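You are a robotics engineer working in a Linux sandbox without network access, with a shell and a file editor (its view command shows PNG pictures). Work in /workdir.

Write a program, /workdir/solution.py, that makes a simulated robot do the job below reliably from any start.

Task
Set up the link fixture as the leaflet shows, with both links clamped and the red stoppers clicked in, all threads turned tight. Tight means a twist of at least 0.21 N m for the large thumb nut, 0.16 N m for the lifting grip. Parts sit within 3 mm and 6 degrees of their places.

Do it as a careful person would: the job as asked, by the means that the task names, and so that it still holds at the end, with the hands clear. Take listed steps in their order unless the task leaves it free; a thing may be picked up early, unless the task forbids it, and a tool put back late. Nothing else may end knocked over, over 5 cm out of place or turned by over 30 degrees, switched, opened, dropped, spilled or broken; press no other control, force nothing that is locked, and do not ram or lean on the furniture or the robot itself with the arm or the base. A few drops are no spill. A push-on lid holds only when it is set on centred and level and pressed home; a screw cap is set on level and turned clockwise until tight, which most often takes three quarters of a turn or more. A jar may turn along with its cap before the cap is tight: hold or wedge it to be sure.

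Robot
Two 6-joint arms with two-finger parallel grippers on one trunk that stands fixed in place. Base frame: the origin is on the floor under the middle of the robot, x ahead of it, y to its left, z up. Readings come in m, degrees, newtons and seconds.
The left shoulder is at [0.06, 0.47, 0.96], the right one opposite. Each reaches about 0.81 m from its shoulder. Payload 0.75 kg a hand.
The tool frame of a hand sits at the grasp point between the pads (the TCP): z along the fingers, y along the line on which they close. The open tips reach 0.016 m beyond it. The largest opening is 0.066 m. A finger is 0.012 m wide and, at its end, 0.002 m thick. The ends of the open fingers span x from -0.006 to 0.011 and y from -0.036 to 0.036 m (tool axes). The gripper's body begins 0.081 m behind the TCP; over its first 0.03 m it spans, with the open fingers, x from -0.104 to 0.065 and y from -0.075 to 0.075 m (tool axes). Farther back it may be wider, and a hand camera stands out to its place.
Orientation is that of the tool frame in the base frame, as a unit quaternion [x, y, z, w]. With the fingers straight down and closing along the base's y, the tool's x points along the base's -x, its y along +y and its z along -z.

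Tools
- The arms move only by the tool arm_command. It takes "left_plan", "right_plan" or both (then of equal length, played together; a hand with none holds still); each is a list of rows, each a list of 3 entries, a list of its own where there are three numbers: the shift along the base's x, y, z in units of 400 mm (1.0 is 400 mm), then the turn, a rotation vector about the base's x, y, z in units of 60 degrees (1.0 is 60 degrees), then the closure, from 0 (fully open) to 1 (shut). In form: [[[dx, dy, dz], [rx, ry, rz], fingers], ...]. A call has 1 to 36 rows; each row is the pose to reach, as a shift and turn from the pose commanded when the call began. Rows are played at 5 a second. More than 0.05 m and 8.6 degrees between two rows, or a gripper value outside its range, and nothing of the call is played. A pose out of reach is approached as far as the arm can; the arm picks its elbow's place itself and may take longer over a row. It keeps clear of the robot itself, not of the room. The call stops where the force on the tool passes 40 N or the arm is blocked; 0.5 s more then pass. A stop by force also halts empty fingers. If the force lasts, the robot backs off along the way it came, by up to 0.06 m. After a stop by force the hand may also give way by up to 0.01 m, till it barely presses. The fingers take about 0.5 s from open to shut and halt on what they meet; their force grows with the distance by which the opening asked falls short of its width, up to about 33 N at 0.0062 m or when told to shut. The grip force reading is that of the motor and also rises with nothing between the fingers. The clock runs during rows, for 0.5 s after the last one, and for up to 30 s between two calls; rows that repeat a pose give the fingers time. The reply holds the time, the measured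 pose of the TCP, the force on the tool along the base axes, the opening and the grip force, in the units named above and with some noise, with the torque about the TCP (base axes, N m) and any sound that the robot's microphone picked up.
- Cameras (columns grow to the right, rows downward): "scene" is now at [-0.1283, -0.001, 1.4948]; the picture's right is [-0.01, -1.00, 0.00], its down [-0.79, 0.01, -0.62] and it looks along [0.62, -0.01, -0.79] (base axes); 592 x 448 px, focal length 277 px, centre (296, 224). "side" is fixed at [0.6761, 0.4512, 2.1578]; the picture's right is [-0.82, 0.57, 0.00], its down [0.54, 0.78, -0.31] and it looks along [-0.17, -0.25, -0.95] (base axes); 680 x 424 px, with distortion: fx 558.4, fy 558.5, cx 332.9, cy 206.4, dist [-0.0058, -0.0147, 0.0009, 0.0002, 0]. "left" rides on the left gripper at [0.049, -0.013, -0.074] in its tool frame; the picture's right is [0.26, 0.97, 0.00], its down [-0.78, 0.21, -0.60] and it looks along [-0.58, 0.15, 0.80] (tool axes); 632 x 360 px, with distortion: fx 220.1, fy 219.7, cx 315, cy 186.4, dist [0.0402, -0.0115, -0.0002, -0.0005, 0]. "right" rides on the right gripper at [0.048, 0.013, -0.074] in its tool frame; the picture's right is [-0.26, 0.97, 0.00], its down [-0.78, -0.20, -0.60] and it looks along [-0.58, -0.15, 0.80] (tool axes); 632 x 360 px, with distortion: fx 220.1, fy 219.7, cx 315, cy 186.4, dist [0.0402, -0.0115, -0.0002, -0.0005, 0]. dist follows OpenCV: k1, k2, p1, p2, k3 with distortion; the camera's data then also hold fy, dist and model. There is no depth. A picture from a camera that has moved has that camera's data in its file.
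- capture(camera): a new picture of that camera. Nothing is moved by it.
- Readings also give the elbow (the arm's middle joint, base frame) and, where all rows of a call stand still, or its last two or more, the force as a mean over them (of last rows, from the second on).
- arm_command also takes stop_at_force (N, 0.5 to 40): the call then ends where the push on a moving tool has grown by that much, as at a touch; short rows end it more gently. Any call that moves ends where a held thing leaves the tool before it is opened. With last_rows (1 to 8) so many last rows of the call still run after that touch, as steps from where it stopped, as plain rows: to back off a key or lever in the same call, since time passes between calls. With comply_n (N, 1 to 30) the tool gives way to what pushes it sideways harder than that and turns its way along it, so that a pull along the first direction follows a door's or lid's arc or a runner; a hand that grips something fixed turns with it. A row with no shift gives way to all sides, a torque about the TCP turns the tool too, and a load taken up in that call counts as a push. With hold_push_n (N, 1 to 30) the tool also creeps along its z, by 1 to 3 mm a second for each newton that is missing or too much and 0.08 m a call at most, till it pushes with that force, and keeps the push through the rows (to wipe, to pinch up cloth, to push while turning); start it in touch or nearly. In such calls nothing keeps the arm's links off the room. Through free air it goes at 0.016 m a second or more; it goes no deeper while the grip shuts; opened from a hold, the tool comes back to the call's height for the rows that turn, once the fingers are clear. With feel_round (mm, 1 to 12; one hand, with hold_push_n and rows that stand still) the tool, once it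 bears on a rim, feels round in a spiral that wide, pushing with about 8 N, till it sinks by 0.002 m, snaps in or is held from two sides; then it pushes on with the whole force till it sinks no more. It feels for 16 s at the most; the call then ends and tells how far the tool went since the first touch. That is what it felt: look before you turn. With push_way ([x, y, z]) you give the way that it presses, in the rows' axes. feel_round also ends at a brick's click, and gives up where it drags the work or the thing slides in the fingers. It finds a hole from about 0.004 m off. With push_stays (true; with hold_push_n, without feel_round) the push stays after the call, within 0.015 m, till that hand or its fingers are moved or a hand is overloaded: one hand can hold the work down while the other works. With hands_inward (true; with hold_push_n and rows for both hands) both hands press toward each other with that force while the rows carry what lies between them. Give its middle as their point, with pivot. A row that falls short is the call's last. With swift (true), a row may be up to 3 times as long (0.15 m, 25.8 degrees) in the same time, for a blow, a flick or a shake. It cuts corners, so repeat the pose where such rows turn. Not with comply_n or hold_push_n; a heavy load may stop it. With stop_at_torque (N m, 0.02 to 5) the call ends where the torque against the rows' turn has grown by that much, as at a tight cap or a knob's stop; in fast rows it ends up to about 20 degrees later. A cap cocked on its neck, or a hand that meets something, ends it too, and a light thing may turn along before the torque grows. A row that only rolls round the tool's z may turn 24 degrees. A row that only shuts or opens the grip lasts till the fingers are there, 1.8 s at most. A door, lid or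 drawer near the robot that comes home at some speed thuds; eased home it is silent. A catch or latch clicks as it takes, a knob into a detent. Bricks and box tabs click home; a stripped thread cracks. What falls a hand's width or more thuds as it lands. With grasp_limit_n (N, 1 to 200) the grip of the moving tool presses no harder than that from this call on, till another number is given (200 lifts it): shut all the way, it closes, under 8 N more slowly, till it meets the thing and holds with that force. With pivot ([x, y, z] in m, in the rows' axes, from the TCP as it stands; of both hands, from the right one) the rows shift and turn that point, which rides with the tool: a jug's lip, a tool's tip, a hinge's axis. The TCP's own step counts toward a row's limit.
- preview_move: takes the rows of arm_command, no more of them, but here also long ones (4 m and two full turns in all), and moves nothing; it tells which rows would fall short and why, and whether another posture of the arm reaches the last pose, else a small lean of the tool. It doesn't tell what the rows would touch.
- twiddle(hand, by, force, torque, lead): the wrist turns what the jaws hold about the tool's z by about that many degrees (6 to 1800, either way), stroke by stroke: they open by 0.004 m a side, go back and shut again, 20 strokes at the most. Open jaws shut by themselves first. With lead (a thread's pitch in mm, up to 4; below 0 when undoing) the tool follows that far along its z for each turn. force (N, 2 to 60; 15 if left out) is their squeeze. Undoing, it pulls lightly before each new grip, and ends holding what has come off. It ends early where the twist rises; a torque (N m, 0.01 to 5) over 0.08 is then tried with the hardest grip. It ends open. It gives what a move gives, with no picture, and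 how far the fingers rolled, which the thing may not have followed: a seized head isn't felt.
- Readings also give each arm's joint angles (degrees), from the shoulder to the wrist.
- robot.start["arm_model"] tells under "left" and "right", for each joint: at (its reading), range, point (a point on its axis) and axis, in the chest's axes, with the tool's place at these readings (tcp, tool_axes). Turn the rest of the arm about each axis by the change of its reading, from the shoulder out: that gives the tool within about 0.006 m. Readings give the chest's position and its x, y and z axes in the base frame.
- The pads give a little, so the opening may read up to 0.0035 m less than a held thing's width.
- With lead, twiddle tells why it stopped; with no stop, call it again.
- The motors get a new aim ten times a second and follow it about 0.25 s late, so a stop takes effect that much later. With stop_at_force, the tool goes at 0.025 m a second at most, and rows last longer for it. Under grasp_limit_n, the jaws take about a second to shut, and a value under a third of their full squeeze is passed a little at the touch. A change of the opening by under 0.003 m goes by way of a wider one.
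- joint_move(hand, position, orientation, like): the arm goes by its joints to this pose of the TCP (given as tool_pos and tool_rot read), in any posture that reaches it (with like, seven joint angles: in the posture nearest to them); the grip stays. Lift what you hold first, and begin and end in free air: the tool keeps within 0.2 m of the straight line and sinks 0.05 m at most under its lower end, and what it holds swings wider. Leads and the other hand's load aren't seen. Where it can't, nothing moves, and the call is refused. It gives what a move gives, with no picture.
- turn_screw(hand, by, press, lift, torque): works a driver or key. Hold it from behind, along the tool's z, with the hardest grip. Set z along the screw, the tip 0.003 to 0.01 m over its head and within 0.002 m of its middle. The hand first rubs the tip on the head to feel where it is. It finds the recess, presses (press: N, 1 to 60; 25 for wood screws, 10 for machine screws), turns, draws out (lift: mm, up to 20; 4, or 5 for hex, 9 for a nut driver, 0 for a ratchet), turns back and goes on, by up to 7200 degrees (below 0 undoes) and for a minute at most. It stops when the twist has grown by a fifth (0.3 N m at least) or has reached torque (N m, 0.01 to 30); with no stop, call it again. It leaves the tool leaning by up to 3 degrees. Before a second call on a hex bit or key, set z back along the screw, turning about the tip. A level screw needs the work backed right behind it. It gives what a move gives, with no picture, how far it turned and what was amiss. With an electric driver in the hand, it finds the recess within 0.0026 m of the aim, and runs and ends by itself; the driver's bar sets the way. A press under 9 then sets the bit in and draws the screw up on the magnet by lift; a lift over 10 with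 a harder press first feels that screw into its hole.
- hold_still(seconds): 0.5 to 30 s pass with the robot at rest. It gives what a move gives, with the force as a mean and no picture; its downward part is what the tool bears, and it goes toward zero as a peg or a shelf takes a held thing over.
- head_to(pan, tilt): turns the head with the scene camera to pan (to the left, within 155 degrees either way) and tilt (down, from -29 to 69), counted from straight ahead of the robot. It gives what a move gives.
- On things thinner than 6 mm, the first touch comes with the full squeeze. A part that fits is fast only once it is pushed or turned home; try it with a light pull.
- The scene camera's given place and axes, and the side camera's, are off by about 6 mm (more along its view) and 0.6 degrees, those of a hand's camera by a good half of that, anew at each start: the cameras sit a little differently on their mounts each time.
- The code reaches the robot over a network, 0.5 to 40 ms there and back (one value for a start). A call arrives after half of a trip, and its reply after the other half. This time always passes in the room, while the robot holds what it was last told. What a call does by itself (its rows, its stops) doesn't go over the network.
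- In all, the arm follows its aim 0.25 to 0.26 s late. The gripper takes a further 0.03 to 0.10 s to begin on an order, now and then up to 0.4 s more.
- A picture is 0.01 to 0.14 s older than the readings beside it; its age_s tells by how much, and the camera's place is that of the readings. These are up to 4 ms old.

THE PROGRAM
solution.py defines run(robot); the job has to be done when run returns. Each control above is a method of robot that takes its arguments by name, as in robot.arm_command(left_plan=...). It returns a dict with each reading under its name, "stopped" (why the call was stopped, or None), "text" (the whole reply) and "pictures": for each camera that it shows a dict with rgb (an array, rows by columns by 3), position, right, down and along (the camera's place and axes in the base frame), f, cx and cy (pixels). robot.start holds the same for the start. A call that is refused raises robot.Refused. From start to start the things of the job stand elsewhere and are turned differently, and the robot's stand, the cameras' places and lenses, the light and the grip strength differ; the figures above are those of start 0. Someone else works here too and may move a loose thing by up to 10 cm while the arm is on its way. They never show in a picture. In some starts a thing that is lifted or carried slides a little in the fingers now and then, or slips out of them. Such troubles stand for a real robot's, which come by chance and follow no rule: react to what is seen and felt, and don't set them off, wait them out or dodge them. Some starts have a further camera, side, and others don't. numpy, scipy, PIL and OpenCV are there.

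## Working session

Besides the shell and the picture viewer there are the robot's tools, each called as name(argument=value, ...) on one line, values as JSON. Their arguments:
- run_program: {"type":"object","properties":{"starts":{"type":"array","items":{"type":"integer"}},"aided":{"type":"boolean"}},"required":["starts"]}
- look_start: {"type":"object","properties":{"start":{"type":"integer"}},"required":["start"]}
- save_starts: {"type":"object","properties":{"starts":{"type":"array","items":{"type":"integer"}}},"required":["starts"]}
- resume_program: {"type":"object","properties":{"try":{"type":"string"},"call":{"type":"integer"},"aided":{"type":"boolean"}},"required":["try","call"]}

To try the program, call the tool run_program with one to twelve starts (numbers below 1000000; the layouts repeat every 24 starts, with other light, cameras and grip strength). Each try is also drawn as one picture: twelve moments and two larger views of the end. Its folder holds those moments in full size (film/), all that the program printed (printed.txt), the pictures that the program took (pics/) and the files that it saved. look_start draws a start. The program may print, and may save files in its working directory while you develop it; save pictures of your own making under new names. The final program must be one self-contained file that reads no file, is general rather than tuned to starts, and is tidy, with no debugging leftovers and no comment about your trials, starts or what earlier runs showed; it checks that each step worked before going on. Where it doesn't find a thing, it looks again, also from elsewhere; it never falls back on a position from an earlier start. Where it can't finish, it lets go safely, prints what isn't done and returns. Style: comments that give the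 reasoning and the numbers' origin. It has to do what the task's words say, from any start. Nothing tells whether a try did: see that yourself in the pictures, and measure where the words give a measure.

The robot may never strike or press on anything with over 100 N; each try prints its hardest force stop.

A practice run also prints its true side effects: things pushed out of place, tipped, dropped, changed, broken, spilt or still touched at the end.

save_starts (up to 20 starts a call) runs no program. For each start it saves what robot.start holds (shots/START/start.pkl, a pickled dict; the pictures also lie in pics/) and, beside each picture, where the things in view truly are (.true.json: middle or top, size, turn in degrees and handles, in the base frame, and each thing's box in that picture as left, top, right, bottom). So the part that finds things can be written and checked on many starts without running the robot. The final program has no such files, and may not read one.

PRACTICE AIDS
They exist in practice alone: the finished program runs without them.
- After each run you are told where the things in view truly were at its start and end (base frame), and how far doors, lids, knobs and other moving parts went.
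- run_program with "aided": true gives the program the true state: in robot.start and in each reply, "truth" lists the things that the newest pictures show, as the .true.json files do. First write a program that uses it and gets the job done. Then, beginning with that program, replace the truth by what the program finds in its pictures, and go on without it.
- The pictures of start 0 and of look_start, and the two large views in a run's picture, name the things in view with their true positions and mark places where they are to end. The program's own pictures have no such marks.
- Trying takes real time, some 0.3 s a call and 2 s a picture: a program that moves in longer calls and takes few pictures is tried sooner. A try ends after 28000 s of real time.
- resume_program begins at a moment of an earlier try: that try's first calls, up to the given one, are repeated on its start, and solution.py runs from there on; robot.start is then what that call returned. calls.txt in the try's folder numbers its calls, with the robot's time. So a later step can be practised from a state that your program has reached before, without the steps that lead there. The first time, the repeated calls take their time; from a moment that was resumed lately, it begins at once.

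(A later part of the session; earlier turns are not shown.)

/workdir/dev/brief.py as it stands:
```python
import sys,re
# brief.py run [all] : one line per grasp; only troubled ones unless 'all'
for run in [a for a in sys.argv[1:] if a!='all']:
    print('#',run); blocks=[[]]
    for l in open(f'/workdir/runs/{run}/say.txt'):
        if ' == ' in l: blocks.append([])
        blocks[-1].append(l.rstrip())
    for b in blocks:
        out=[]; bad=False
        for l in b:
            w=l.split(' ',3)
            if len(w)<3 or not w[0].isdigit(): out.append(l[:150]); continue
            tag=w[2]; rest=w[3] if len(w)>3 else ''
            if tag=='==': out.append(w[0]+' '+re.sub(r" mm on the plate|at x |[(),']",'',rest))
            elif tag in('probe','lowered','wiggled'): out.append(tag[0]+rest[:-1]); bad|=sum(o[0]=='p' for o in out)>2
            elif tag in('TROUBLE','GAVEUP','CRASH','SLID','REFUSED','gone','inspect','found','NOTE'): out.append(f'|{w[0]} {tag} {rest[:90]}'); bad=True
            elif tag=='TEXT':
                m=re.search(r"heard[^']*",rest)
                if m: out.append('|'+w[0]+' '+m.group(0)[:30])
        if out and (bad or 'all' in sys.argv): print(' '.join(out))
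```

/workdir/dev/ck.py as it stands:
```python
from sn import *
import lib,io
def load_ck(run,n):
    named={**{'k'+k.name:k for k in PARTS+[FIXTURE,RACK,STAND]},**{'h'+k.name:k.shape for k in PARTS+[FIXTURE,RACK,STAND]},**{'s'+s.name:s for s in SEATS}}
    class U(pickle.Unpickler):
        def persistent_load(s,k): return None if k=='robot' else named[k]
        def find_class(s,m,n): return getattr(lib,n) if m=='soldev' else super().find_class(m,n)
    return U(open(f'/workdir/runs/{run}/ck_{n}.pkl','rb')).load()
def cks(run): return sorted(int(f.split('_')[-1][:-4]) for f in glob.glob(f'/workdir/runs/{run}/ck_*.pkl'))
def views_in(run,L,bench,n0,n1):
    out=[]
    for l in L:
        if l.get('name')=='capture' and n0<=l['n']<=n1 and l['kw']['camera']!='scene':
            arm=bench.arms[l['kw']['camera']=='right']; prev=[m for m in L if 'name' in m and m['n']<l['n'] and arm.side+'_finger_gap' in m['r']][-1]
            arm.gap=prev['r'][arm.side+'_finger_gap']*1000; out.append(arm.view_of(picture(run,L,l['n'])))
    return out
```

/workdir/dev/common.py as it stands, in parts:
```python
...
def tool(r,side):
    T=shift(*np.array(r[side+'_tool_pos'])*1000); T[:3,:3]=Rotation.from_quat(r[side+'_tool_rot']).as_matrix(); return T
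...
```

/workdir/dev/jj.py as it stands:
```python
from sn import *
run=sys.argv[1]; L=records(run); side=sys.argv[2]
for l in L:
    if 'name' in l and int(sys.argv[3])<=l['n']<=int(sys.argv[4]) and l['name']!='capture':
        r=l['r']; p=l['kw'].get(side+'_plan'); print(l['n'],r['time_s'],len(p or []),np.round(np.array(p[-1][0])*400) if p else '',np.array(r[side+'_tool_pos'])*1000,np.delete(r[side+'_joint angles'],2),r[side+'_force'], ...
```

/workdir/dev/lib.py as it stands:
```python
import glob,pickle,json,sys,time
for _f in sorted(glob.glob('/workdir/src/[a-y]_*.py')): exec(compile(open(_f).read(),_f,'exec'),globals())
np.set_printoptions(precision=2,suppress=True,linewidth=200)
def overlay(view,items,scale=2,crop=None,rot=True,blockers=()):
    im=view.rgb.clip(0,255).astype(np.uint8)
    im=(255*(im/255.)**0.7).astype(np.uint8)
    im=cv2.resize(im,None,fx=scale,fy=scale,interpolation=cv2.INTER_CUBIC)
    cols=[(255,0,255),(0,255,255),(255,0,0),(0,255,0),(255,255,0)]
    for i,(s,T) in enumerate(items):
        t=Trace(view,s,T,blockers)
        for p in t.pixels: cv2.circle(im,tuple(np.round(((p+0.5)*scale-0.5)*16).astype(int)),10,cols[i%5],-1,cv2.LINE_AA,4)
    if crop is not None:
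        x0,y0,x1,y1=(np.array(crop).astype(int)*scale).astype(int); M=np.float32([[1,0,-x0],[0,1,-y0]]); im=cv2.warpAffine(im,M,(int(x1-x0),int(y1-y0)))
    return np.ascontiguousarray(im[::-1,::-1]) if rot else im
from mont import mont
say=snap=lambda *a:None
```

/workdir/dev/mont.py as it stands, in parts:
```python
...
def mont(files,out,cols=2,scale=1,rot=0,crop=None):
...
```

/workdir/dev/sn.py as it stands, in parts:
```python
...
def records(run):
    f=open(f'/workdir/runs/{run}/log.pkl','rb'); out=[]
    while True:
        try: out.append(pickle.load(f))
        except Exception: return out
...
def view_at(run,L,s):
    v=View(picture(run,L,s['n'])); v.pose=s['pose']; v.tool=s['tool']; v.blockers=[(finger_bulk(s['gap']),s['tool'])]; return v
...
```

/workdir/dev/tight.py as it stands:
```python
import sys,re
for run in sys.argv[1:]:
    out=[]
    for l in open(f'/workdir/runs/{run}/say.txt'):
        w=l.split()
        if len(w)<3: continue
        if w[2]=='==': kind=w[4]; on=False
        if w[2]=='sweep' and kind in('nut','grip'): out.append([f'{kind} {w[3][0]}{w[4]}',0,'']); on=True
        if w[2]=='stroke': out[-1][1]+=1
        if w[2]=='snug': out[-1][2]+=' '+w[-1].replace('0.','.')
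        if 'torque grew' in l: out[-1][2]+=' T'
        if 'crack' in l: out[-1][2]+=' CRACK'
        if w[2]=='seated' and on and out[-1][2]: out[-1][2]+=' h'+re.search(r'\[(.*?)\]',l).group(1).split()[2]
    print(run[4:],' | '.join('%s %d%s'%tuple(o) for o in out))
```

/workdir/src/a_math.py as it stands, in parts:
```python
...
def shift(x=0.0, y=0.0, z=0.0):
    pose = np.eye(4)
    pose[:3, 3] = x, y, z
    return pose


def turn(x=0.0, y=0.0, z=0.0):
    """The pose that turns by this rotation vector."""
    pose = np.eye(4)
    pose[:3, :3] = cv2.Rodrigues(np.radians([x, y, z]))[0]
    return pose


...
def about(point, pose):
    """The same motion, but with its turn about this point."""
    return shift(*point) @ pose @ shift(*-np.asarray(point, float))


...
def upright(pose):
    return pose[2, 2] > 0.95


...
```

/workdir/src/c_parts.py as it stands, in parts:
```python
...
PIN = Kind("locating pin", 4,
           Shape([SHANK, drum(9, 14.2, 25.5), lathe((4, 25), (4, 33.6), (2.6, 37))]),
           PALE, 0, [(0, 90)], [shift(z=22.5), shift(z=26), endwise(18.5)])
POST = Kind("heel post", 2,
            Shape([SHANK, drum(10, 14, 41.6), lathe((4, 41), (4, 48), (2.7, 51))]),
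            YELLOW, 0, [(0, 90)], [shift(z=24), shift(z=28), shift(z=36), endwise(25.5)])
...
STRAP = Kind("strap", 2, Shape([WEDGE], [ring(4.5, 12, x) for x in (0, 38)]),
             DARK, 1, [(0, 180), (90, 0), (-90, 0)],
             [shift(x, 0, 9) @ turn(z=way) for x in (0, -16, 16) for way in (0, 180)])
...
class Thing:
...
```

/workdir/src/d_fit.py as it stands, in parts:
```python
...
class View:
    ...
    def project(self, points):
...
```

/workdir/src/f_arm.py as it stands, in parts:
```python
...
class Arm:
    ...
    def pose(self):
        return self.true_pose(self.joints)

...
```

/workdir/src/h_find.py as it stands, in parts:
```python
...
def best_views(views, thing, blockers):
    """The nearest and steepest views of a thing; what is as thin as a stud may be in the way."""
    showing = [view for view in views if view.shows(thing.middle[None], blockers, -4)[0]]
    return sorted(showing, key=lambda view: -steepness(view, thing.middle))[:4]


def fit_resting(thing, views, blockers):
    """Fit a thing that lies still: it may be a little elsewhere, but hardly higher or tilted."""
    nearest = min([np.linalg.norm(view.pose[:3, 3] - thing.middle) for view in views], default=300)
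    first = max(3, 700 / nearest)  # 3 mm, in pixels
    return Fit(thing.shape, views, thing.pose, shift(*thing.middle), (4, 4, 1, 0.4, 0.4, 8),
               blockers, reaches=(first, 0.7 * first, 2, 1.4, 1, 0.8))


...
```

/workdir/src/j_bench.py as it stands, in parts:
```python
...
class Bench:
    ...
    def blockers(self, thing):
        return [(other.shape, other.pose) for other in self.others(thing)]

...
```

run_program(starts=[24,27,55,35,61,39,41,42])

```text
start 24: the program ran to its end; ended at 1996 s after 1160 calls; force stops 0; side effects: none; picture: runs/022_start24/film.png
truly, at the start (base frame, m): locating pin middle [0.348, 0.277, 0.758], turned -37.0 degrees; locating pin middle [0.63, 0.438, 0.758], turned -116.0 degrees; locating pin middle [0.441, 0.415, 0.758], turned 56.0 degrees; locating pin middle [0.437, 0.166, 0.758], turned 56.0 degrees; heel post middle [0.464, 0.362, 0.766], turned 22.0 degrees; heel post middle [0.388, 0.092, 0.766], turned 90.0 degrees; datum ball pin middle [0.352, 0.038, 0.765], turned -39.0 degrees; setting block middle [0.442, -0.359, 0.752], turned 158.0 degrees; milled link middle [0.532, 0.508, 0.748], turned -14.0 degrees; fixture strap middle [0.361, -0.051, 0.746], turned 23.0 degrees; thick washer middle [0.389, -0.19, 0.758], turned -89.0 degrees; milled link middle [0.73, 0.36, 0.748], turned -77.0 degrees; fixture strap middle [0.597, -0.308, 0.746], turned 161.0 degrees; thick washer middle [0.39, -0.246, 0.758], turned -89.0 degrees; chip stopper middle [0.706, 0.166, 0.749], turned 132.0 degrees; chip stopper middle [0.442, -0.054, 0.749], turned -8.0 degrees
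truly, at the end (base frame, m): locating pin middle [0.503, -0.005, 0.767], turned -156.0 degrees; locating pin middle [0.503, -0.059, 0.767], turned 54.0 degrees; locating pin middle [0.503, 0.045, 0.767], turned 44.0 degrees; heel post middle [0.585, 0.072, 0.775], turned 65.0 degrees; heel post middle [0.584, -0.032, 0.775], turned 42.0 degrees; datum ball pin middle [0.603, -0.103, 0.774], turned -66.0 degrees; setting block middle [0.605, 0.137, 0.775], turned -91.0 degrees; milled link middle [0.503, -0.032, 0.783], turned -91.0 degrees; fixture strap middle [0.544, -0.032, 0.797], turned -90.0 degrees; thick washer middle [0.546, -0.032, 0.805], turned -123.0 degrees; milled link middle [0.504, 0.072, 0.783], turned -91.0 degrees; fixture strap middle [0.546, 0.072, 0.797], turned -90.0 degrees; thick washer middle [0.546, 0.072, 0.805], turned -151.0 degrees; chip stopper middle [0.489, 0.148, 0.766], turned 90.0 degrees; chip stopper middle [0.487, -0.106, 0.766], turned -21.0 degrees; large thumb nut middle [0.547, 0.072, 0.816], turned 108.0 degrees

start 27: the program ran to its end; ended at 628 s after 364 calls; force stops 0; side effects: none; picture: runs/022_start27/film.png
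truly, at the start (base frame, m): locating pin middle [0.389, 0.199, 0.758], turned -53.0 degrees; locating pin middle [0.441, 0.29, 0.758], turned -28.0 degrees; locating pin middle [0.386, 0.1, 0.758], turned 8.0 degrees; locating pin middle [0.429, 0.216, 0.758], turned -122.0 degrees; heel post middle [0.756, 0.317, 0.766], turned 165.0 degrees; heel post middle [0.676, 0.467, 0.766], turned -102.0 degrees; datum ball pin middle [0.422, 0.144, 0.765], turned 49.0 degrees; setting block middle [0.43, -0.007, 0.752], turned 5.0 degrees; milled link middle [0.414, 0.433, 0.748], turned 129.0 degrees; fixture strap middle [0.613, -0.155, 0.746], turned 106.0 degrees; thick washer middle [0.398, -0.137, 0.758], turned -93.0 degrees; milled link middle [0.504, 0.526, 0.748], turned -157.0 degrees; fixture strap middle [0.476, -0.282, 0.746], turned -69.0 degrees; thick washer middle [0.394, -0.192, 0.758], turned -93.0 degrees; chip stopper middle [0.347, 0.268, 0.749], turned -53.0 degrees; chip stopper middle [0.405, 0.041, 0.749], turned -69.0 degrees
truly, at the end (base frame, m): locating pin middle [0.507, 0.095, 0.767], turned -56.0 degrees; locating pin middle [0.507, -0.009, 0.767], turned -6.0 degrees; locating pin middle [0.507, 0.045, 0.767], turned -124.0 degrees; heel post middle [0.588, 0.018, 0.775], turned 172.0 degrees; heel post middle [0.588, 0.122, 0.775], turned -110.0 degrees; datum ball pin middle [0.608, -0.052, 0.774], turned 37.0 degrees; setting block middle [0.608, 0.188, 0.775], turned 90.0 degrees; milled link middle [0.506, 0.018, 0.783], turned -90.0 degrees; fixture strap middle [0.549, 0.017, 0.797], turned -90.0 degrees; thick washer middle [0.398, -0.137, 0.758], turned -93.0 degrees; milled link middle [0.506, 0.122, 0.783], turned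 90.0 degrees; fixture strap middle [0.472, -0.256, 0.752], turned -161.0 degrees; thick washer middle [0.394, -0.192, 0.758], turned -93.0 degrees; chip stopper middle [0.492, 0.197, 0.766], turned -47.0 degrees; chip stopper middle [0.492, -0.057, 0.766], turned -83.0 degrees; large thumb nut middle [0.579, -0.448, 0.748], turned -177.0 degrees

start 55: the program ran to its end; ended at 1749 s after 927 calls; force stops 0; side effects: none; picture: runs/022_start55/film.png
truly, at the start (base frame, m): locating pin middle [0.683, 0.227, 0.758], turned -156.0 degrees; locating pin middle [0.755, 0.282, 0.758], turned -16.0 degrees; locating pin middle [0.669, 0.446, 0.758], turned -77.0 degrees; heel post middle [0.41, 0.247, 0.766], turned 156.0 degrees; heel post middle [0.371, 0.036, 0.766], turned -48.0 degrees; datum ball pin middle [0.386, 0.299, 0.765], turned -65.0 degrees; setting block middle [0.432, -0.096, 0.752], turned 98.0 degrees; milled link middle [0.441, 0.403, 0.748], turned -50.0 degrees; fixture strap middle [0.623, -0.061, 0.746], turned -84.0 degrees; thick washer middle [0.522, -0.075, 0.758], turned -98.0 degrees; milled link middle [0.425, 0.551, 0.748], turned -86.0 degrees; fixture strap middle [0.722, -0.284, 0.746], turned 169.0 degrees; thick washer middle [0.514, -0.13, 0.758], turned -98.0 degrees; chip stopper middle [0.377, 0.457, 0.749], turned 89.0 degrees; chip stopper middle [0.438, 0.2, 0.749], turned 28.0 degrees; large thumb nut middle [0.4, -0.201, 0.748], turned 46.0 degrees
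truly, at the end (base frame, m): locating pin middle [0.503, 0.042, 0.767], turned -174.0 degrees; locating pin middle [0.504, 0.2, 0.767], turned -87.0 degrees; locating pin middle [0.504, 0.096, 0.767], turned -120.0 degrees; heel post middle [0.585, 0.172, 0.775], turned 175.0 degrees; heel post middle [0.584, 0.069, 0.775], turned 11.0 degrees; datum ball pin middle [0.604, -0.001, 0.774], turned -101.0 degrees; setting block middle [0.606, 0.239, 0.775], turned 90.0 degrees; milled link middle [0.504, 0.068, 0.783], turned -90.0 degrees; fixture strap middle [0.547, 0.173, 0.797], turned -90.0 degrees; thick washer middle [0.547, 0.069, 0.805], turned -56.0 degrees; milled link middle [0.505, 0.172, 0.783], turned 90.0 degrees; fixture strap middle [0.545, 0.069, 0.797], turned -91.0 degrees; thick washer middle [0.547, 0.172, 0.805], turned -42.0 degrees; chip stopper middle [0.49, 0.248, 0.766], turned 49.0 degrees; chip stopper middle [0.488, -0.006, 0.766], turned 10.0 degrees; large thumb nut middle [0.547, 0.173, 0.816], turned 54.0 degrees

start 35: the program ran to its end; ended at 1788 s after 1118 calls; force stops 0; side effects: none; picture: runs/022_start35/film.png
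truly, at the start (base frame, m): locating pin middle [0.674, 0.208, 0.758], turned -56.0 degrees; locating pin middle [0.458, 0.558, 0.758], turned 16.0 degrees; locating pin middle [0.352, 0.302, 0.758], turned 57.0 degrees; locating pin middle [0.388, 0.464, 0.758], turned -77.0 degrees; heel post middle [0.662, 0.279, 0.766], turned 159.0 degrees; heel post middle [0.443, 0.245, 0.766], turned 111.0 degrees; datum ball pin middle [0.678, 0.404, 0.765], turned -140.0 degrees; setting block middle [0.369, -0.24, 0.752], turned -164.0 degrees; milled link middle [0.418, 0.353, 0.748], turned -66.0 degrees; fixture strap middle [0.658, -0.32, 0.746], turned 1.0 degrees; thick washer middle [0.525, -0.083, 0.758], turned -83.0 degrees; milled link middle [0.446, 0.482, 0.748], turned -71.0 degrees; fixture strap middle [0.496, -0.37, 0.746], turned 116.0 degrees; thick washer middle [0.532, -0.138, 0.758], turned -83.0 degrees; chip stopper middle [0.354, 0.196, 0.749], turned -6.0 degrees; chip stopper middle [0.574, 0.557, 0.749], turned -13.0 degrees
truly, at the end (base frame, m): locating pin middle [0.507, 0.041, 0.767], turned -77.0 degrees; locating pin middle [0.507, 0.095, 0.767], turned -31.0 degrees; locating pin middle [0.507, 0.145, 0.767], turned 55.0 degrees; locating pin middle [0.508, 0.198, 0.77], turned -169.0 degrees; heel post middle [0.588, 0.068, 0.775], turned 163.0 degrees; heel post middle [0.588, 0.172, 0.775], turned 136.0 degrees; datum ball pin middle [0.608, -0.002, 0.774], turned -175.0 degrees; setting block middle [0.608, 0.238, 0.775], turned -90.0 degrees; milled link middle [0.507, 0.068, 0.783], turned -90.0 degrees; fixture strap middle [0.658, -0.32, 0.746], turned 1.0 degrees; thick washer middle [0.525, -0.083, 0.758], turned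 -83.0 degrees; milled link middle [0.384, 0.242, 0.748], turned 105.0 degrees; fixture strap middle [0.496, -0.37, 0.746], turned 116.0 degrees; thick washer middle [0.532, -0.138, 0.758], turned -83.0 degrees; chip stopper middle [0.492, 0.247, 0.766], turned 5.0 degrees; chip stopper middle [0.492, -0.007, 0.766], turned -74.0 degrees

start 61: the program ran to its end; ended at 1818 s after 1010 calls; force stops 0; side effects: none; picture: runs/022_start61/film.png
truly, at the start (base frame, m): locating pin middle [0.464, 0.382, 0.758], turned 10.0 degrees; locating pin middle [0.397, 0.185, 0.758], turned -18.0 degrees; locating pin middle [0.697, 0.377, 0.758], turned 147.0 degrees; locating pin middle [0.43, 0.282, 0.758], turned 52.0 degrees; heel post middle [0.607, 0.445, 0.766], turned -88.0 degrees; heel post middle [0.666, 0.12, 0.766], turned -141.0 degrees; datum ball pin middle [0.386, 0.412, 0.765], turned -122.0 degrees; setting block middle [0.366, -0.33, 0.752], turned 144.0 degrees; milled link middle [0.376, 0.061, 0.748], turned -61.0 degrees; fixture strap middle [0.392, -0.113, 0.746], turned 124.0 degrees; thick washer middle [0.428, -0.197, 0.758], turned -110.0 degrees; milled link middle [0.754, 0.33, 0.748], turned 95.0 degrees; fixture strap middle [0.71, -0.265, 0.746], turned 174.0 degrees; thick washer middle [0.409, -0.25, 0.758], turned -110.0 degrees; chip stopper middle [0.374, 0.145, 0.749], turned -26.0 degrees; chip stopper middle [0.406, 0.455, 0.749], turned 82.0 degrees
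truly, at the end (base frame, m): locating pin middle [0.502, -0.058, 0.767], turned 10.0 degrees; locating pin middle [0.504, 0.046, 0.767], turned -35.0 degrees; locating pin middle [0.503, -0.004, 0.767], turned 103.0 degrees; locating pin middle [0.505, 0.1, 0.767], turned 39.0 degrees; heel post middle [0.583, -0.033, 0.775], turned 173.0 degrees; heel post middle [0.586, 0.071, 0.775], turned -117.0 degrees; datum ball pin middle [0.602, -0.103, 0.774], turned -168.0 degrees; setting block middle [0.607, 0.137, 0.775], turned -92.0 degrees; milled link middle [0.502, -0.031, 0.783], turned -90.0 degrees; fixture strap middle [0.544, -0.032, 0.797], turned -91.0 degrees; thick washer middle [0.546, -0.032, 0.805], turned -141.0 degrees; milled link middle [0.505, 0.073, 0.783], turned 89.0 degrees; fixture strap middle [0.547, 0.071, 0.797], turned -90.0 degrees; thick washer middle [0.548, 0.071, 0.805], turned -174.0 degrees; chip stopper middle [0.486, -0.106, 0.766], turned -28.0 degrees; chip stopper middle [0.491, 0.148, 0.766], turned 65.0 degrees

start 39: the program ran to its end; ended at 1671 s after 924 calls; force stops 0; side effects: none; picture: runs/022_start39/film.png
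truly, at the start (base frame, m): locating pin middle [0.369, 0.301, 0.758], turned -88.0 degrees; locating pin middle [0.42, 0.384, 0.758], turned -151.0 degrees; locating pin middle [0.364, 0.257, 0.758], turned -91.0 degrees; locating pin middle [0.72, 0.277, 0.758], turned -48.0 degrees; heel post middle [0.65, 0.245, 0.766], turned -63.0 degrees; heel post middle [0.416, 0.428, 0.766], turned 21.0 degrees; datum ball pin middle [0.571, 0.256, 0.765], turned 170.0 degrees; setting block middle [0.45, -0.38, 0.752], turned 126.0 degrees; milled link middle [0.34, 0.09, 0.748], turned -150.0 degrees; fixture strap middle [0.531, -0.173, 0.746], turned 58.0 degrees; thick washer middle [0.443, -0.16, 0.758], turned -92.0 degrees; milled link middle [0.656, 0.454, 0.748], turned 32.0 degrees; fixture strap middle [0.363, -0.056, 0.746], turned 5.0 degrees; thick washer middle [0.441, -0.216, 0.758], turned -92.0 degrees; chip stopper middle [0.504, 0.251, 0.749], turned 166.0 degrees; chip stopper middle [0.652, 0.338, 0.749], turned -175.0 degrees
truly, at the end (base frame, m): locating pin middle [0.455, 0.047, 0.767], turned -107.0 degrees; locating pin middle [0.456, -0.007, 0.767], turned 150.0 degrees; locating pin middle [0.454, 0.097, 0.767], turned -99.0 degrees; locating pin middle [0.453, 0.151, 0.767], turned -23.0 degrees; heel post middle [0.536, 0.021, 0.775], turned -50.0 degrees; heel post middle [0.535, 0.125, 0.775], turned 21.0 degrees; datum ball pin middle [0.557, -0.048, 0.774], turned 120.0 degrees; setting block middle [0.554, 0.191, 0.775], turned 91.0 degrees; milled link middle [0.454, 0.124, 0.783], turned 91.0 degrees; fixture strap middle [0.495, 0.124, 0.797], turned -89.0 degrees; thick washer middle [0.498, 0.021, 0.805], turned -57.0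 degrees; milled link middle [0.456, 0.02, 0.783], turned -89.0 degrees; fixture strap middle [0.497, 0.021, 0.797], turned -89.0 degrees; thick washer middle [0.497, 0.124, 0.805], turned 5.0 degrees; chip stopper middle [0.437, 0.199, 0.766], turned 152.0 degrees; chip stopper middle [0.441, -0.055, 0.766], turned 135.0 degrees

start 41: the program ran to its end; ended at 1618 s after 870 calls; force stops 0; side effects: none; picture: runs/022_start41/film.png
truly, at the start (base frame, m): locating pin middle [0.589, 0.419, 0.758], turned 133.0 degrees; locating pin middle [0.476, 0.273, 0.758], turned -90.0 degrees; locating pin middle [0.547, 0.489, 0.758], turned 43.0 degrees; locating pin middle [0.455, 0.461, 0.758], turned 44.0 degrees; heel post middle [0.699, 0.372, 0.766], turned 52.0 degrees; heel post middle [0.72, 0.328, 0.766], turned 170.0 degrees; datum ball pin middle [0.391, 0.319, 0.765], turned -116.0 degrees; setting block middle [0.692, -0.421, 0.752], turned -109.0 degrees; milled link middle [0.425, 0.164, 0.748], turned 112.0 degrees; fixture strap middle [0.571, -0.247, 0.746], turned -156.0 degrees; thick washer middle [0.474, -0.2, 0.758], turned -66.0 degrees; milled link middle [0.349, 0.151, 0.748], turned 99.0 degrees; fixture strap middle [0.651, -0.219, 0.746], turned 2.0 degrees; thick washer middle [0.497, -0.251, 0.758], turned -66.0 degrees; chip stopper middle [0.398, 0.055, 0.749], turned -1.0 degrees; chip stopper middle [0.353, 0.235, 0.749], turned -102.0 degrees
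truly, at the end (base frame, m): locating pin middle [0.5, -0.004, 0.767], turned 97.0 degrees; locating pin middle [0.499, -0.058, 0.767], turned -79.0 degrees; locating pin middle [0.501, 0.046, 0.767], turned -9.0 degrees; locating pin middle [0.501, 0.1, 0.767], turned 3.0 degrees; heel post middle [0.58, -0.032, 0.775], turned -28.0 degrees; heel post middle [0.582, 0.072, 0.775], turned -179.0 degrees; datum ball pin middle [0.6, -0.102, 0.774], turned -168.0 degrees; setting block middle [0.602, 0.138, 0.775], turned 89.0 degrees; milled link middle [0.501, 0.073, 0.783], turned 89.0 degrees; fixture strap middle [0.541, -0.031, 0.797], turned -90.0 degrees; thick washer middle [0.542, -0.031, 0.805], turned -63.0 degrees; milled link middle [0.499, -0.031, 0.783], turned 90.0 degrees; fixture strap middle [0.542, 0.073, 0.797], turned -91.0 degrees; thick washer middle [0.543, 0.072, 0.805], turned -113.0 degrees; chip stopper middle [0.484, -0.106, 0.766], turned -17.0 degrees; chip stopper middle [0.486, 0.148, 0.766], turned -93.0 degrees

start 42: the program ran to its end; ended at 1609 s after 853 calls; force stops 0; side effects: none; picture: runs/022_start42/film.png
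truly, at the start (base frame, m): locating pin middle [0.357, 0.274, 0.758], turned 45.0 degrees; locating pin middle [0.616, 0.197, 0.758], turned -125.0 degrees; locating pin middle [0.639, 0.254, 0.758], turned 151.0 degrees; locating pin middle [0.642, 0.024, 0.758], turned 76.0 degrees; heel post middle [0.679, 0.308, 0.766], turned -59.0 degrees; heel post middle [0.347, 0.123, 0.766], turned -113.0 degrees; datum ball pin middle [0.377, 0.395, 0.765], turned 84.0 degrees; setting block middle [0.382, -0.431, 0.752], turned -77.0 degrees; milled link middle [0.337, 0.025, 0.748], turned 153.0 degrees; fixture strap middle [0.73, -0.298, 0.746], turned -153.0 degrees; thick washer middle [0.457, -0.227, 0.758], turned -90.0 degrees; milled link middle [0.356, 0.498, 0.748], turned -125.0 degrees; fixture strap middle [0.326, -0.404, 0.746], turned 167.0 degrees; thick washer middle [0.457, -0.283, 0.758], turned -90.0 degrees; chip stopper middle [0.418, 0.307, 0.749], turned -116.0 degrees; chip stopper middle [0.393, 0.132, 0.749], turned -114.0 degrees
truly, at the end (base frame, m): locating pin middle [0.45, -0.059, 0.767], turned -16.0 degrees; locating pin middle [0.453, 0.045, 0.767], turned -149.0 degrees; locating pin middle [0.452, -0.005, 0.767], turned 118.0 degrees; locating pin middle [0.455, 0.098, 0.767], turned 54.0 degrees; heel post middle [0.535, 0.069, 0.775], turned -49.0 degrees; heel post middle [0.532, -0.035, 0.775], turned -164.0 degrees; datum ball pin middle [0.55, -0.105, 0.774], turned 10.0 degrees; setting block middle [0.557, 0.134, 0.775], turned 88.0 degrees; milled link middle [0.451, -0.033, 0.783], turned 88.0 degrees; fixture strap middle [0.496, 0.07, 0.797], turned -91.0 degrees; thick washer middle [0.494, -0.033, 0.805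], turned -87.0 degrees; milled link middle [0.453, 0.071, 0.783], turned -92.0 degrees; fixture strap middle [0.492, -0.034, 0.797], turned -91.0 degrees; thick washer middle [0.497, 0.07, 0.805], turned 3.0 degrees; chip stopper middle [0.441, 0.147, 0.766], turned -138.0 degrees; chip stopper middle [0.434, -0.107, 0.766], turned -153.0 degrees
```

```bash
cd /workdir; cat > dev/b2.sh <<'EOF'
# only grasps with real trouble
python /workdir/dev/brief.py "$@" | sed -E 's/\|[0-9]+ NOTE (plate|tow in|towed) [^|]*//g; s/stopped in row ([0-9]+) \((left|right) hand\): the held thing left the tool[^|]*/OUT row \1 /g; s/\|[0-9]+ inspect [^|]*//g; s/([0-9]{2})\.[0-9]+/\1/g' | grep -E '^#|TROUBLE|GAVEUP|CRASH|REFUSED|gone|( p-?[0-9.]+.*){5}' | cut -c1-420
EOF
bash dev/b2.sh 022_start{24,27,55,35,61,39,41,42}; python dev/tight.py 022_start{24,55,61,39,41,42}
```

```text
# 022_start24
639 thumb nut 2.59 [left 20] [369 .83 745] p-3.1 w-8.4 l6.3 |950 TROUBLE the thumb nut at x 0, y 52 mm on the plate didn't get tight |958 found thumb nut [564 77 815] 0.67 0.86 [1.4 1.3]
# 022_start27
311 strap 10 [right 15 left 47] [473 -286 747] |321 heard: thud |321 TROUBLE OUT row 12 |329 found strap [312 -53 751] 85 -90 [1.2 1.2]
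364 strap inf [] [312 -53 751] |364 GAVEUP no strap was within reach
# 022_start55
# 022_start35
104 locating pin 2.86 [left 15] [396 463 757] |113 TROUBLE OUT row 2 |121 found locating pin [441 412 748] 89 -46 [1.2 1.2]
216 setting block 2.63 [left 20] [370 .90 752] |225 TROUBLE OUT row 6 |233 found setting block [370 2.2 752] 0.96 -140 [1.3 1.0]
233 setting block 5.27 [right 15 left 20] [370 2.2 752] |239 NOTE again [-.11 .34 -4.2] |242 NOTE again [.15 -.09 -3.6] |245 NOTE again [.02 .20 -3.8] |246 TROUBLE the fingers didn't get round the setting block |255 found setting block [370 2.0 752] 0.72 39 [1.3 1.0]
304 datum ball pin 4.64 [right 42] [412 69 764] p0.3 p0.3 p-0.5 p0.3 p0.2 p-6.8 l0.4
409 link 3.56 [left 0.0] [453 481 747] p1.1 p0.9 p1.4 p1.2 p1.4 |439 SLID 0.40 0.78 p-0.6 w-0.7 |444 SLID 0.66 0.84 p0.8 |449 NOTE resting -0.80 p1.2 |454 NOTE resting -1.29 p1.2 |459 NOTE resting -1.28 p1.1 |464 NOTE resting -1.18 |465 TROUBLE the link at x -43, y 52 mm on the plate wouldn't go in |483 found link [393 -80 747] 0.21 120 [1.8 1.3]
483 link 6.61 [left 25] [393 -80 747] p1.9 |497 NOTE resting -1.95 p2.4 |502 NOTE resting -2.42 p2.2 |507 NOTE resting -2.24 p2.9 |512 NOTE resting -2.96 p2.3 p1.7 |522 NOTE resting -1.72 p3.0 p2.7 p2.2 |537 NOTE resting -2.29 p1.6 p2.5 |548 TROUBLE the link at x -43, y 52 mm on the plate wouldn't go in |565 found link [393 -80 747] 0.09 90 [1.8 1.3]
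581 link 3.63 [left 15] [389 -.81 747] p0.8 p1.4 p0.6 p1.5 |607 NOTE resting -1.55 p0.8 p-0.2 p1.4 p1.1 |625 SLID 0.28 0.75 p-0.6 w-4.7 l4.6 w4.3 |634 TROUBLE the link at x -43, y 52 mm on the plate isn't seated |642 found link [515 168 790] 11 89 [1.4 1.3]
642 link 4.22 [left 10] [515 168 790] p2.5 |655 NOTE resting -2.56 p2.7 |660 NOTE resting -2.72 p0.5 p1.6 |669 NOTE resting -1.64 p2.5 |674 NOTE resting -2.51 p0.7 p2.1 |683 NOTE resting -2.18 p2.3 |688 NOTE resting -2.31 p2.5 |693 NOTE resting -2.52 p0.9 p2.0 |702 NOTE resting -2.01 |703 TROUBLE the link at x -43, y 52 mm on the plate wouldn't go in |719 found link [391 .16 747] 0.19 119 [1.8 1.2]
719 link 4.50 [left 0.0] [391 .16 747] p1.9 |734 NOTE resting -1.90 p1.4 p1.5 |743 NOTE resting -1.55 p1.9 |748 NOTE resting -1.91 p1.6 |753 NOTE resting -1.61 p1.8 |758 NOTE resting -1.87 p2.0 |763 NOTE resting -2.01 p1.9 |768 NOTE resting -1.91 p1.5 |773 NOTE resting -1.53 p1.5 |778 NOTE resting -1.58 |779 TROUBLE the link at x -43, y 52 mm on the plate wouldn't go in |795 found link [392 .06 747] 0.50 120 [1.8 1.3
795 link 5.88 [left 5.0] [392 .06 747] p1.3 p0.9 p0.8 p1.1 p0.5 |826 SLID 0.51 0.85 p-1.4 w-4.9 l6.0 w6.1 |835 TROUBLE the link at x -43, y 52 mm on the plate isn't seated |844 found link [515 167 790] 11 90 [1.4 1.3]
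844 link 7.67 [left -30] [515 167 790] p-0.0 p-0.5 p-0.4 p0.2 |870 SLID 0.61 0.85 p-0.1 |873 NOTE resting 0.13 p1.3 |878 NOTE resting -1.31 p0.0 |885 NOTE resting -0.04 p-0.6 w-0.4 |891 NOTE resting 0.49 p1.5 |896 NOTE resting -1.50 p0.4 |901 NOTE resting -0.41 |902 TROUBLE the link at x -43, y 52 mm on the plate wouldn't go in |920 found link [392 240 748] 0.50 104 [1.7 1.2]
920 link 4.83 [left -5.0] [392 240 748] p1.2 p1.2 p1.1 p0.9 p0.8 p0.8 p1.5 |957 NOTE resting -1.54 p1.1 p-1.3 w-4.1 l6.0 w5.7 |972 TROUBLE the link at x -43, y 52 mm on the plate isn't seated |980 found link [515 167 789] 10 89 [1.3 1.3]
996 link 4.75 [left -5.0] [401 360 747] p-0.0 p1.0 p0.9 p1.2 p-0.5 p-2.6 w-4.9 l5.9 w5.7 |1035 TROUBLE the link at x -43, y 52 mm on the plate isn't seated |1043 found link [514 168 790] 9.25 88 [1.3 1.3]
1043 link 7.45 [left -25] [514 168 790] p0.9 p0.1 p-0.5 p0.5 p0.2 p1.3 p0.0 |1081 SLID 0.54 0.85 p0.4 |1084 NOTE resting -0.41 p0.1 |1089 NOTE resting -0.10 p1.8 |1094 NOTE resting -1.80 p-0.3 |1099 NOTE resting 0.37 |1100 TROUBLE the link at x -43, y 52 mm on the plate wouldn't go in |1118 found link [391 240 748] 0.40 104 [1.7 1.2] |1118 GAVEUP the link at x -43, y 52 mm on the plate wouldn't go in
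# 022_start61
433 strap 3.42 [left 30] [399 -80 745] |443 TROUBLE OUT row 13 |452 found strap [405 -49 745] 0.97 -48 [1.9 1.7]
513 thumb nut 2.83 [right 25] [566 -289 748] |515 TROUBLE the thumb nut isn't where it should be |523 found thumb nut [532 -328 748] 0.54 0.15 [1.8 1.2]
# 022_start39
243 red stopper 2.72 [left 20] [671 342 750] |254 SLID 0.37 0.64 p-0.8 w-0.9 |261 SLID 0.51 0.66 p-2.6 w-2.6 p-2.8 w-2.9 p-2.7 w-2.8 p-1.3 w-2.5 p-2.3 w-2.5 p-2.6 w-2.5 p-0.3 |296 NOTE resting 0.39 p-1.8 w-1.7 |302 TROUBLE the red stopper at x -58, y -127 mm on the plate wouldn't go in |319 found red stopper [401 37 749] 0.14 -0.33 [1.6 1.2]
# 022_start41
# 022_start42
340 strap 4.78 [right 30] [318 -405 745] |350 heard: thud |350 TROUBLE OUT row 14 |358 found strap [368 -349 744] 1.37 -86 [1.8 1.6]
start24 nut r35 23 T h-1.5 .12 .27 .29 .14 .08 .27 .26 .18 .16 .29 .34 .24 h-.09 T h-.88 .20 .08 .36 .19 .16 .15 .23 .20 .11 .24 .32 .24 T h-.93 .22 .14 .37 .29 .21 .06 .37 .28 .21 .14 .39 .32 h-.83 | nut l25 23 .15 .31 .32 .30 .17 .10 .27 .17 .19 .16 .35 .28 .12 T h-1.5 .30 .20 .18 .33 .22 .13 .19 .26 .17 .15 .23 .27 .26 h-.75 T h-1.3 .25 .18 .06 .36 .23 .13 .02 .34 .19 .13 .12 .33 .24 T h-1.6 .31 .20 .10 .29 .17 .18 .05 .31 .24 .17 .14 .40 .27 h-.82 T h-1.6 .33 .25 .17 .20 .23 .21 .08 .30 .25 .16 .09 .34 .31 T h-1.5 .37 .28 .15 .11 .30 .20 .10 .24 .26 .21 .08 .32 .23 T h-1.6 .38 .27 .19 .03 .26 .22 .10 .14 .31 .24 .11 .31 .31 h-1.2 .31 .29 .16 .04 .29 .21 .11 .08 .35 .24 .18 .23 .31 T | nut l25 0 T h-1.6 .31 .25 .16 .05 .31 .23 .12 .08 .43 h-1.3 | grip r20 11 T h-1.2 .35 .24 .43 h-.62 | grip l10 9 T h-1.1 .33 .26 .53 h-1.0
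start55 nut l30 21 T h-1.4 .19 .14 .38 .46 h-1.3 | nut l10 15 T h-1.6 .39 .25 .18 .26 .43 h-1.4 | grip r40 16 T h-.61 .47 h-.21 | grip l10 9 T h.16 .46 h-1.2
start61 nut r40 19 T h-.83 .16 .19 .37 .46 h-.25 | nut l25 21 T h-1.6 .34 .19 .10 .17 .37 .20 .12 .17 .25 .19 .07 .29 .27 .16 T h-1.6 .28 .29 .19 .04 .35 .22 .12 .07 .31 .27 .13 .15 .37 .27 h-.63 T h-1.6 .24 .26 .20 .08 .26 .27 .16 .06 .36 .27 .19 .08 .34 .36 h-.91 | grip r15 11 T h-1.9 .54 h-.76 | grip l10 10 T h-1.8 .34 .44 h-.76
start39 nut l25 19 T h-1.3 .25 .15 .23 .48 h-1.2 | nut l10 15 T h-1.2 .14 .31 .37 .42 h-1.1 | grip r15 10 T h-1.9 .36 .26 .37 h-1.3 | grip l10 9 T h-.31 .35 .55 h-.94
start41 nut r40 19 T h-1.0 .40 .27 .44 h-.24 | nut l30 17 T h-1.3 .30 .16 .43 h-1.2 | grip r15 9 T h.00 .34 .75 h-.61 | grip l10 10 .45 h-.30
start42 nut r25 17 T h-1.0 .39 .45 h-.60 | nut l10 15 T h-1.8 .20 .17 .39 .43 h-1.5 | grip r10 9 T h-1.1 .29 .32 .54 h.08 | grip l10 9 T h-.72 .36 .21 .56 h-1.9
```

```bash
cd /workdir/dev; export OMP_NUM_THREADS=1; grep -E '^(31[6-9]|32[0-9]) ' ../runs/022_start27/say.txt | cut -c1-120; python jj.py 022_start27 right 319 322; cat in1.py; grep -E 'seated|lowered|wiggled|==' ../runs/022_start35/say.txt | head -24 | cut -c1-100; rm -f ../pics/a.png; cat > v3.py <<'EOF'
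from ck import *
run='022_start27'; L=records(run); b=load_ck(run,329); V=views_in(run,L,b,323,329); th=[t for t in b.things if t.kind is STRAP and not upright(t.pose)][0]
mont([overlay(v,[(th.shape,th.pose)],0.7) for v in V],'/workdir/pics/a.png',cols=3)
EOF
python v3.py
```

```text
316 536s refit 0.59 0.61 [.48 .24 -.13]
317 538s miss [.40 -.17 -.28] [-.36 .39 -.37] 0.90
318 539s closed 23.50 24.00 [.22 .01 -.55]
319 539s held 0.64 [-.32 -.55 .10 .70 -.71 .23] 23.50
321 543s TEXT stopped in row 12 (right hand): the held thing left the tool; the commanded pose is now the measured one [
321 543s TROUBLE stopped in row 12 (right hand): the held thing left the tool; the commanded
329 556s inspect [446.6 -140.5] ['strap']
329 556s sides strap [.03 .05 .01 .01 .62 .60 .61 .60]
329 556s found strap [312.9 -53.7 751.6] 85.93 -90.00 [1.2 1.2]
329 556s == strap 10.53 [('right', 25.0), ('left', 45.0)] [610.7 -159.7 746.1]
320 540.6 6 [ 6.  3. 51.] [ 476.1 -286.2  789.6] [ 23.7  28.3 106.7   0.8  31.    5.3] [0.4, -0.1, -5.0] 23.5
321 543.4 21 [-90. 247. -29.] [ 448.5 -138.7  847.6] [42.1 32.8 84.1 -5.2 54.6 38.6] [3.9, 4.1, -0.5] 0.1
322 545.1 5 [ 4.  4. 36.] [ 451.7 -137.   880.1] [42.  29.3 83.6 -5.  56.  38.4] [0.0, -0.7, -2.9] 10.1
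from ck import *
ims=[]
for a in sys.argv[1:]:
    run,n=a.split(':'); n=int(n); L=records(run); b=load_ck(run,n); V=views_in(run,L,b,n-5,n)
    s=[l for l in L if l.get('snap')=='found' and l['n']==n][0]; k,p=s['items'][0]; t=[t for t in b.things if np.allclose(t.pose,p)][0]; bl=b.blockers(t); kind=t.kind
    res=[]
    for ri,rest in enumerate(kind.rests):
        fs=[fit_resting(Thing(kind,shift(*(t.middle[:2]+o[:2]),TABLE)@turn(z=y)@rest),V,bl) for y in ([0] if abs(rest[2,2])>.9 else range(0,360,30)) for o in ([np.zeros(3),*ring(4,0,count=6)] if abs(rest[2,2])>.9 else [np.zeros(3)])]
        f=max(fs,key=lambda f:f.match); res.append(f); print(a,ri,'%.2f'%f.match,'first %.2f'%fs[0].match,f.step[:3],'seen %.0f'%f.seen)
    for v in V:
        c=v.project(t.middle); ims.append(overlay(v,[],3,np.r_[c-22,c+22]))
    for f in res:
        v=V[1]; c=v.project(t.middle); ims.append(overlay(v,[(kind.shape,f.pose)],3,np.r_[c-22,c+22]))
mont(ims,'/workdir/pics/a.png',cols=6)
69 101s == locating pin 2.50 [('left', 15.0)] [466.2 557.7 758.7]
83 157s lowered 0.08
87 160s seated 0.79 [.06 .23 .45 -.27 -.42 .01]
87 160s == locating pin 2.56 [('left', 10.0)] [359.9 300.5 758.7]
100 182s lowered -1.22
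104 186s seated 0.78 [-.17 .21 .49 -.13 -.60 .00]
104 186s == locating pin 2.86 [('left', 15.0)] [396.2 463.8 757.7]
121 215s == locating pin 3.04 [('left', 30.0)] [681.2 206.2 758.4]
134 240s lowered 0.29
138 243s seated 0.72 [.12 .24 .11 -.26 -.38 .04]
138 243s == locating pin 10.40 [('left', -45.0)] [441.6 412.7 748.6]
156 288s lowered 5.46
157 291s wiggled 4.83
161 294s seated 0.57 [.15 -.45 1.9 .31 1.0 -.01]
161 294s == heel post 3.34 [('left', 30.0)] [670.3 277.4 765.1]
175 321s wiggled -6.80
176 323s lowered -0.01
180 326s seated 0.55 [.10 .16 -.17 .37 .50 -.02]
180 326s == heel post 2.54 [('left', 15.0)] [451.8 243.2 765.4]
193 350s wiggled -7.26
194 351s lowered 2.08
195 353s wiggled -0.59
199 357s seated 0.77 [-.31 -.29 1.0 -.14 -.78 .06]
199 357s == setting block 5.26 [('right', 10.0), ('left', 20.0)] [376.6 -242.2 752.8]
```

View /workdir/pics/a.png

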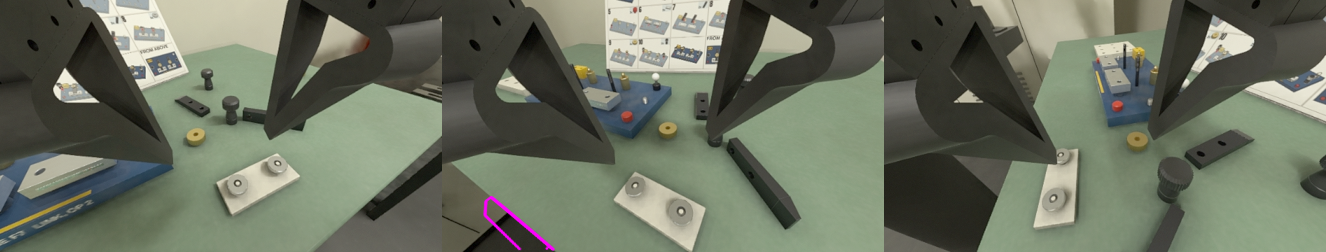

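```bash
cd /workdir/dev; export OMP_NUM_THREADS=1; cat > v4.py <<'EOF'
from ck import *
ims=[]
def both(th,V,bl):
    out=[]
    for flip in (0,180):
        p=about(th.middle,turn(z=flip))@th.pose
        fs=[fit_resting(Thing(th.kind,shift(*(o*p[:3,2]))@about(th.middle,turn(z=y))@p),V,bl) for o in (0,-2.7,2.7) for y in (0,)]
        out.append(fs); print('  flip',flip,' '.join('%.2f'%f.match for f in fs),end='')
    print(); return [max(fs,key=lambda f:f.match) for fs in out]
for run in sys.argv[1:]:
    L=records(run)
    s=[l for l in L if l.get('snap')=='refit' and abs(l['items'][0][1][2,2])<.5 and l['items'][0][0] in('locating pin','heel post')]
    if not s: continue
    n=max(c for c in cks(run) if c<s[0]['n']); b=load_ck(run,n); th=[t for t in b.loose if abs(t.pose[2,2])<.5 and t.kind in(PIN,POST)][0]; bl=b.blockers(th); print(run,th.kind.name)
    if run=='022_start35': both(th,views_in(run,L,b,116,121),bl)
    else: both(th,best_views(views_in(run,L,b,0,69),th,bl),bl)
    V=[view_at(run,L,x) for x in s[:2]]
    for k in (0,1):
        th.pose=s[k]['items'][0][1]; fs=both(th,V[k:k+1],bl)
    for f in fs:
        c=V[1].project(th.middle); ims.append(overlay(V[1],[(th.shape,f.pose)],1.5,np.r_[c-70,c+70]))
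mont(ims,'/workdir/pics/a.png',cols=4)
EOF
rm -f ../pics/a.png; python v4.py 022_start35 021_start36 021_start44 018_start6
```

```text
022_start35 locating pin
  flip 0 0.31 0.29 0.30  flip 180 0.37 0.37 0.37
  flip 0 0.36 0.36 0.36  flip 180 0.37 0.37 0.37
  flip 0 0.37 0.37 0.37  flip 180 0.42 0.42 0.42
021_start36 heel post
  flip 0 0.54 0.55 0.54  flip 180 0.45 0.45 0.32
  flip 0 0.63 0.63 0.63  flip 180 0.50 0.50 0.50
  flip 0 0.73 0.73 0.73  flip 180 0.54 0.54 0.37
021_start44 heel post
  flip 0 0.64 0.64 0.64  flip 180 0.57 0.57 0.57
  flip 0 0.70 0.70 0.70  flip 180 0.52 0.52 0.37
  flip 0 0.62 0.62 0.62  flip 180 0.37 0.39 0.32
018_start6 locating pin
  flip 0 0.58 0.58 0.58  flip 180 0.41 0.41 0.32
  flip 0 0.54 0.54 0.55  flip 180 0.43 0.43 0.43
  flip 0 0.62 0.62 0.62  flip 180 0.42 0.42 0.31
```

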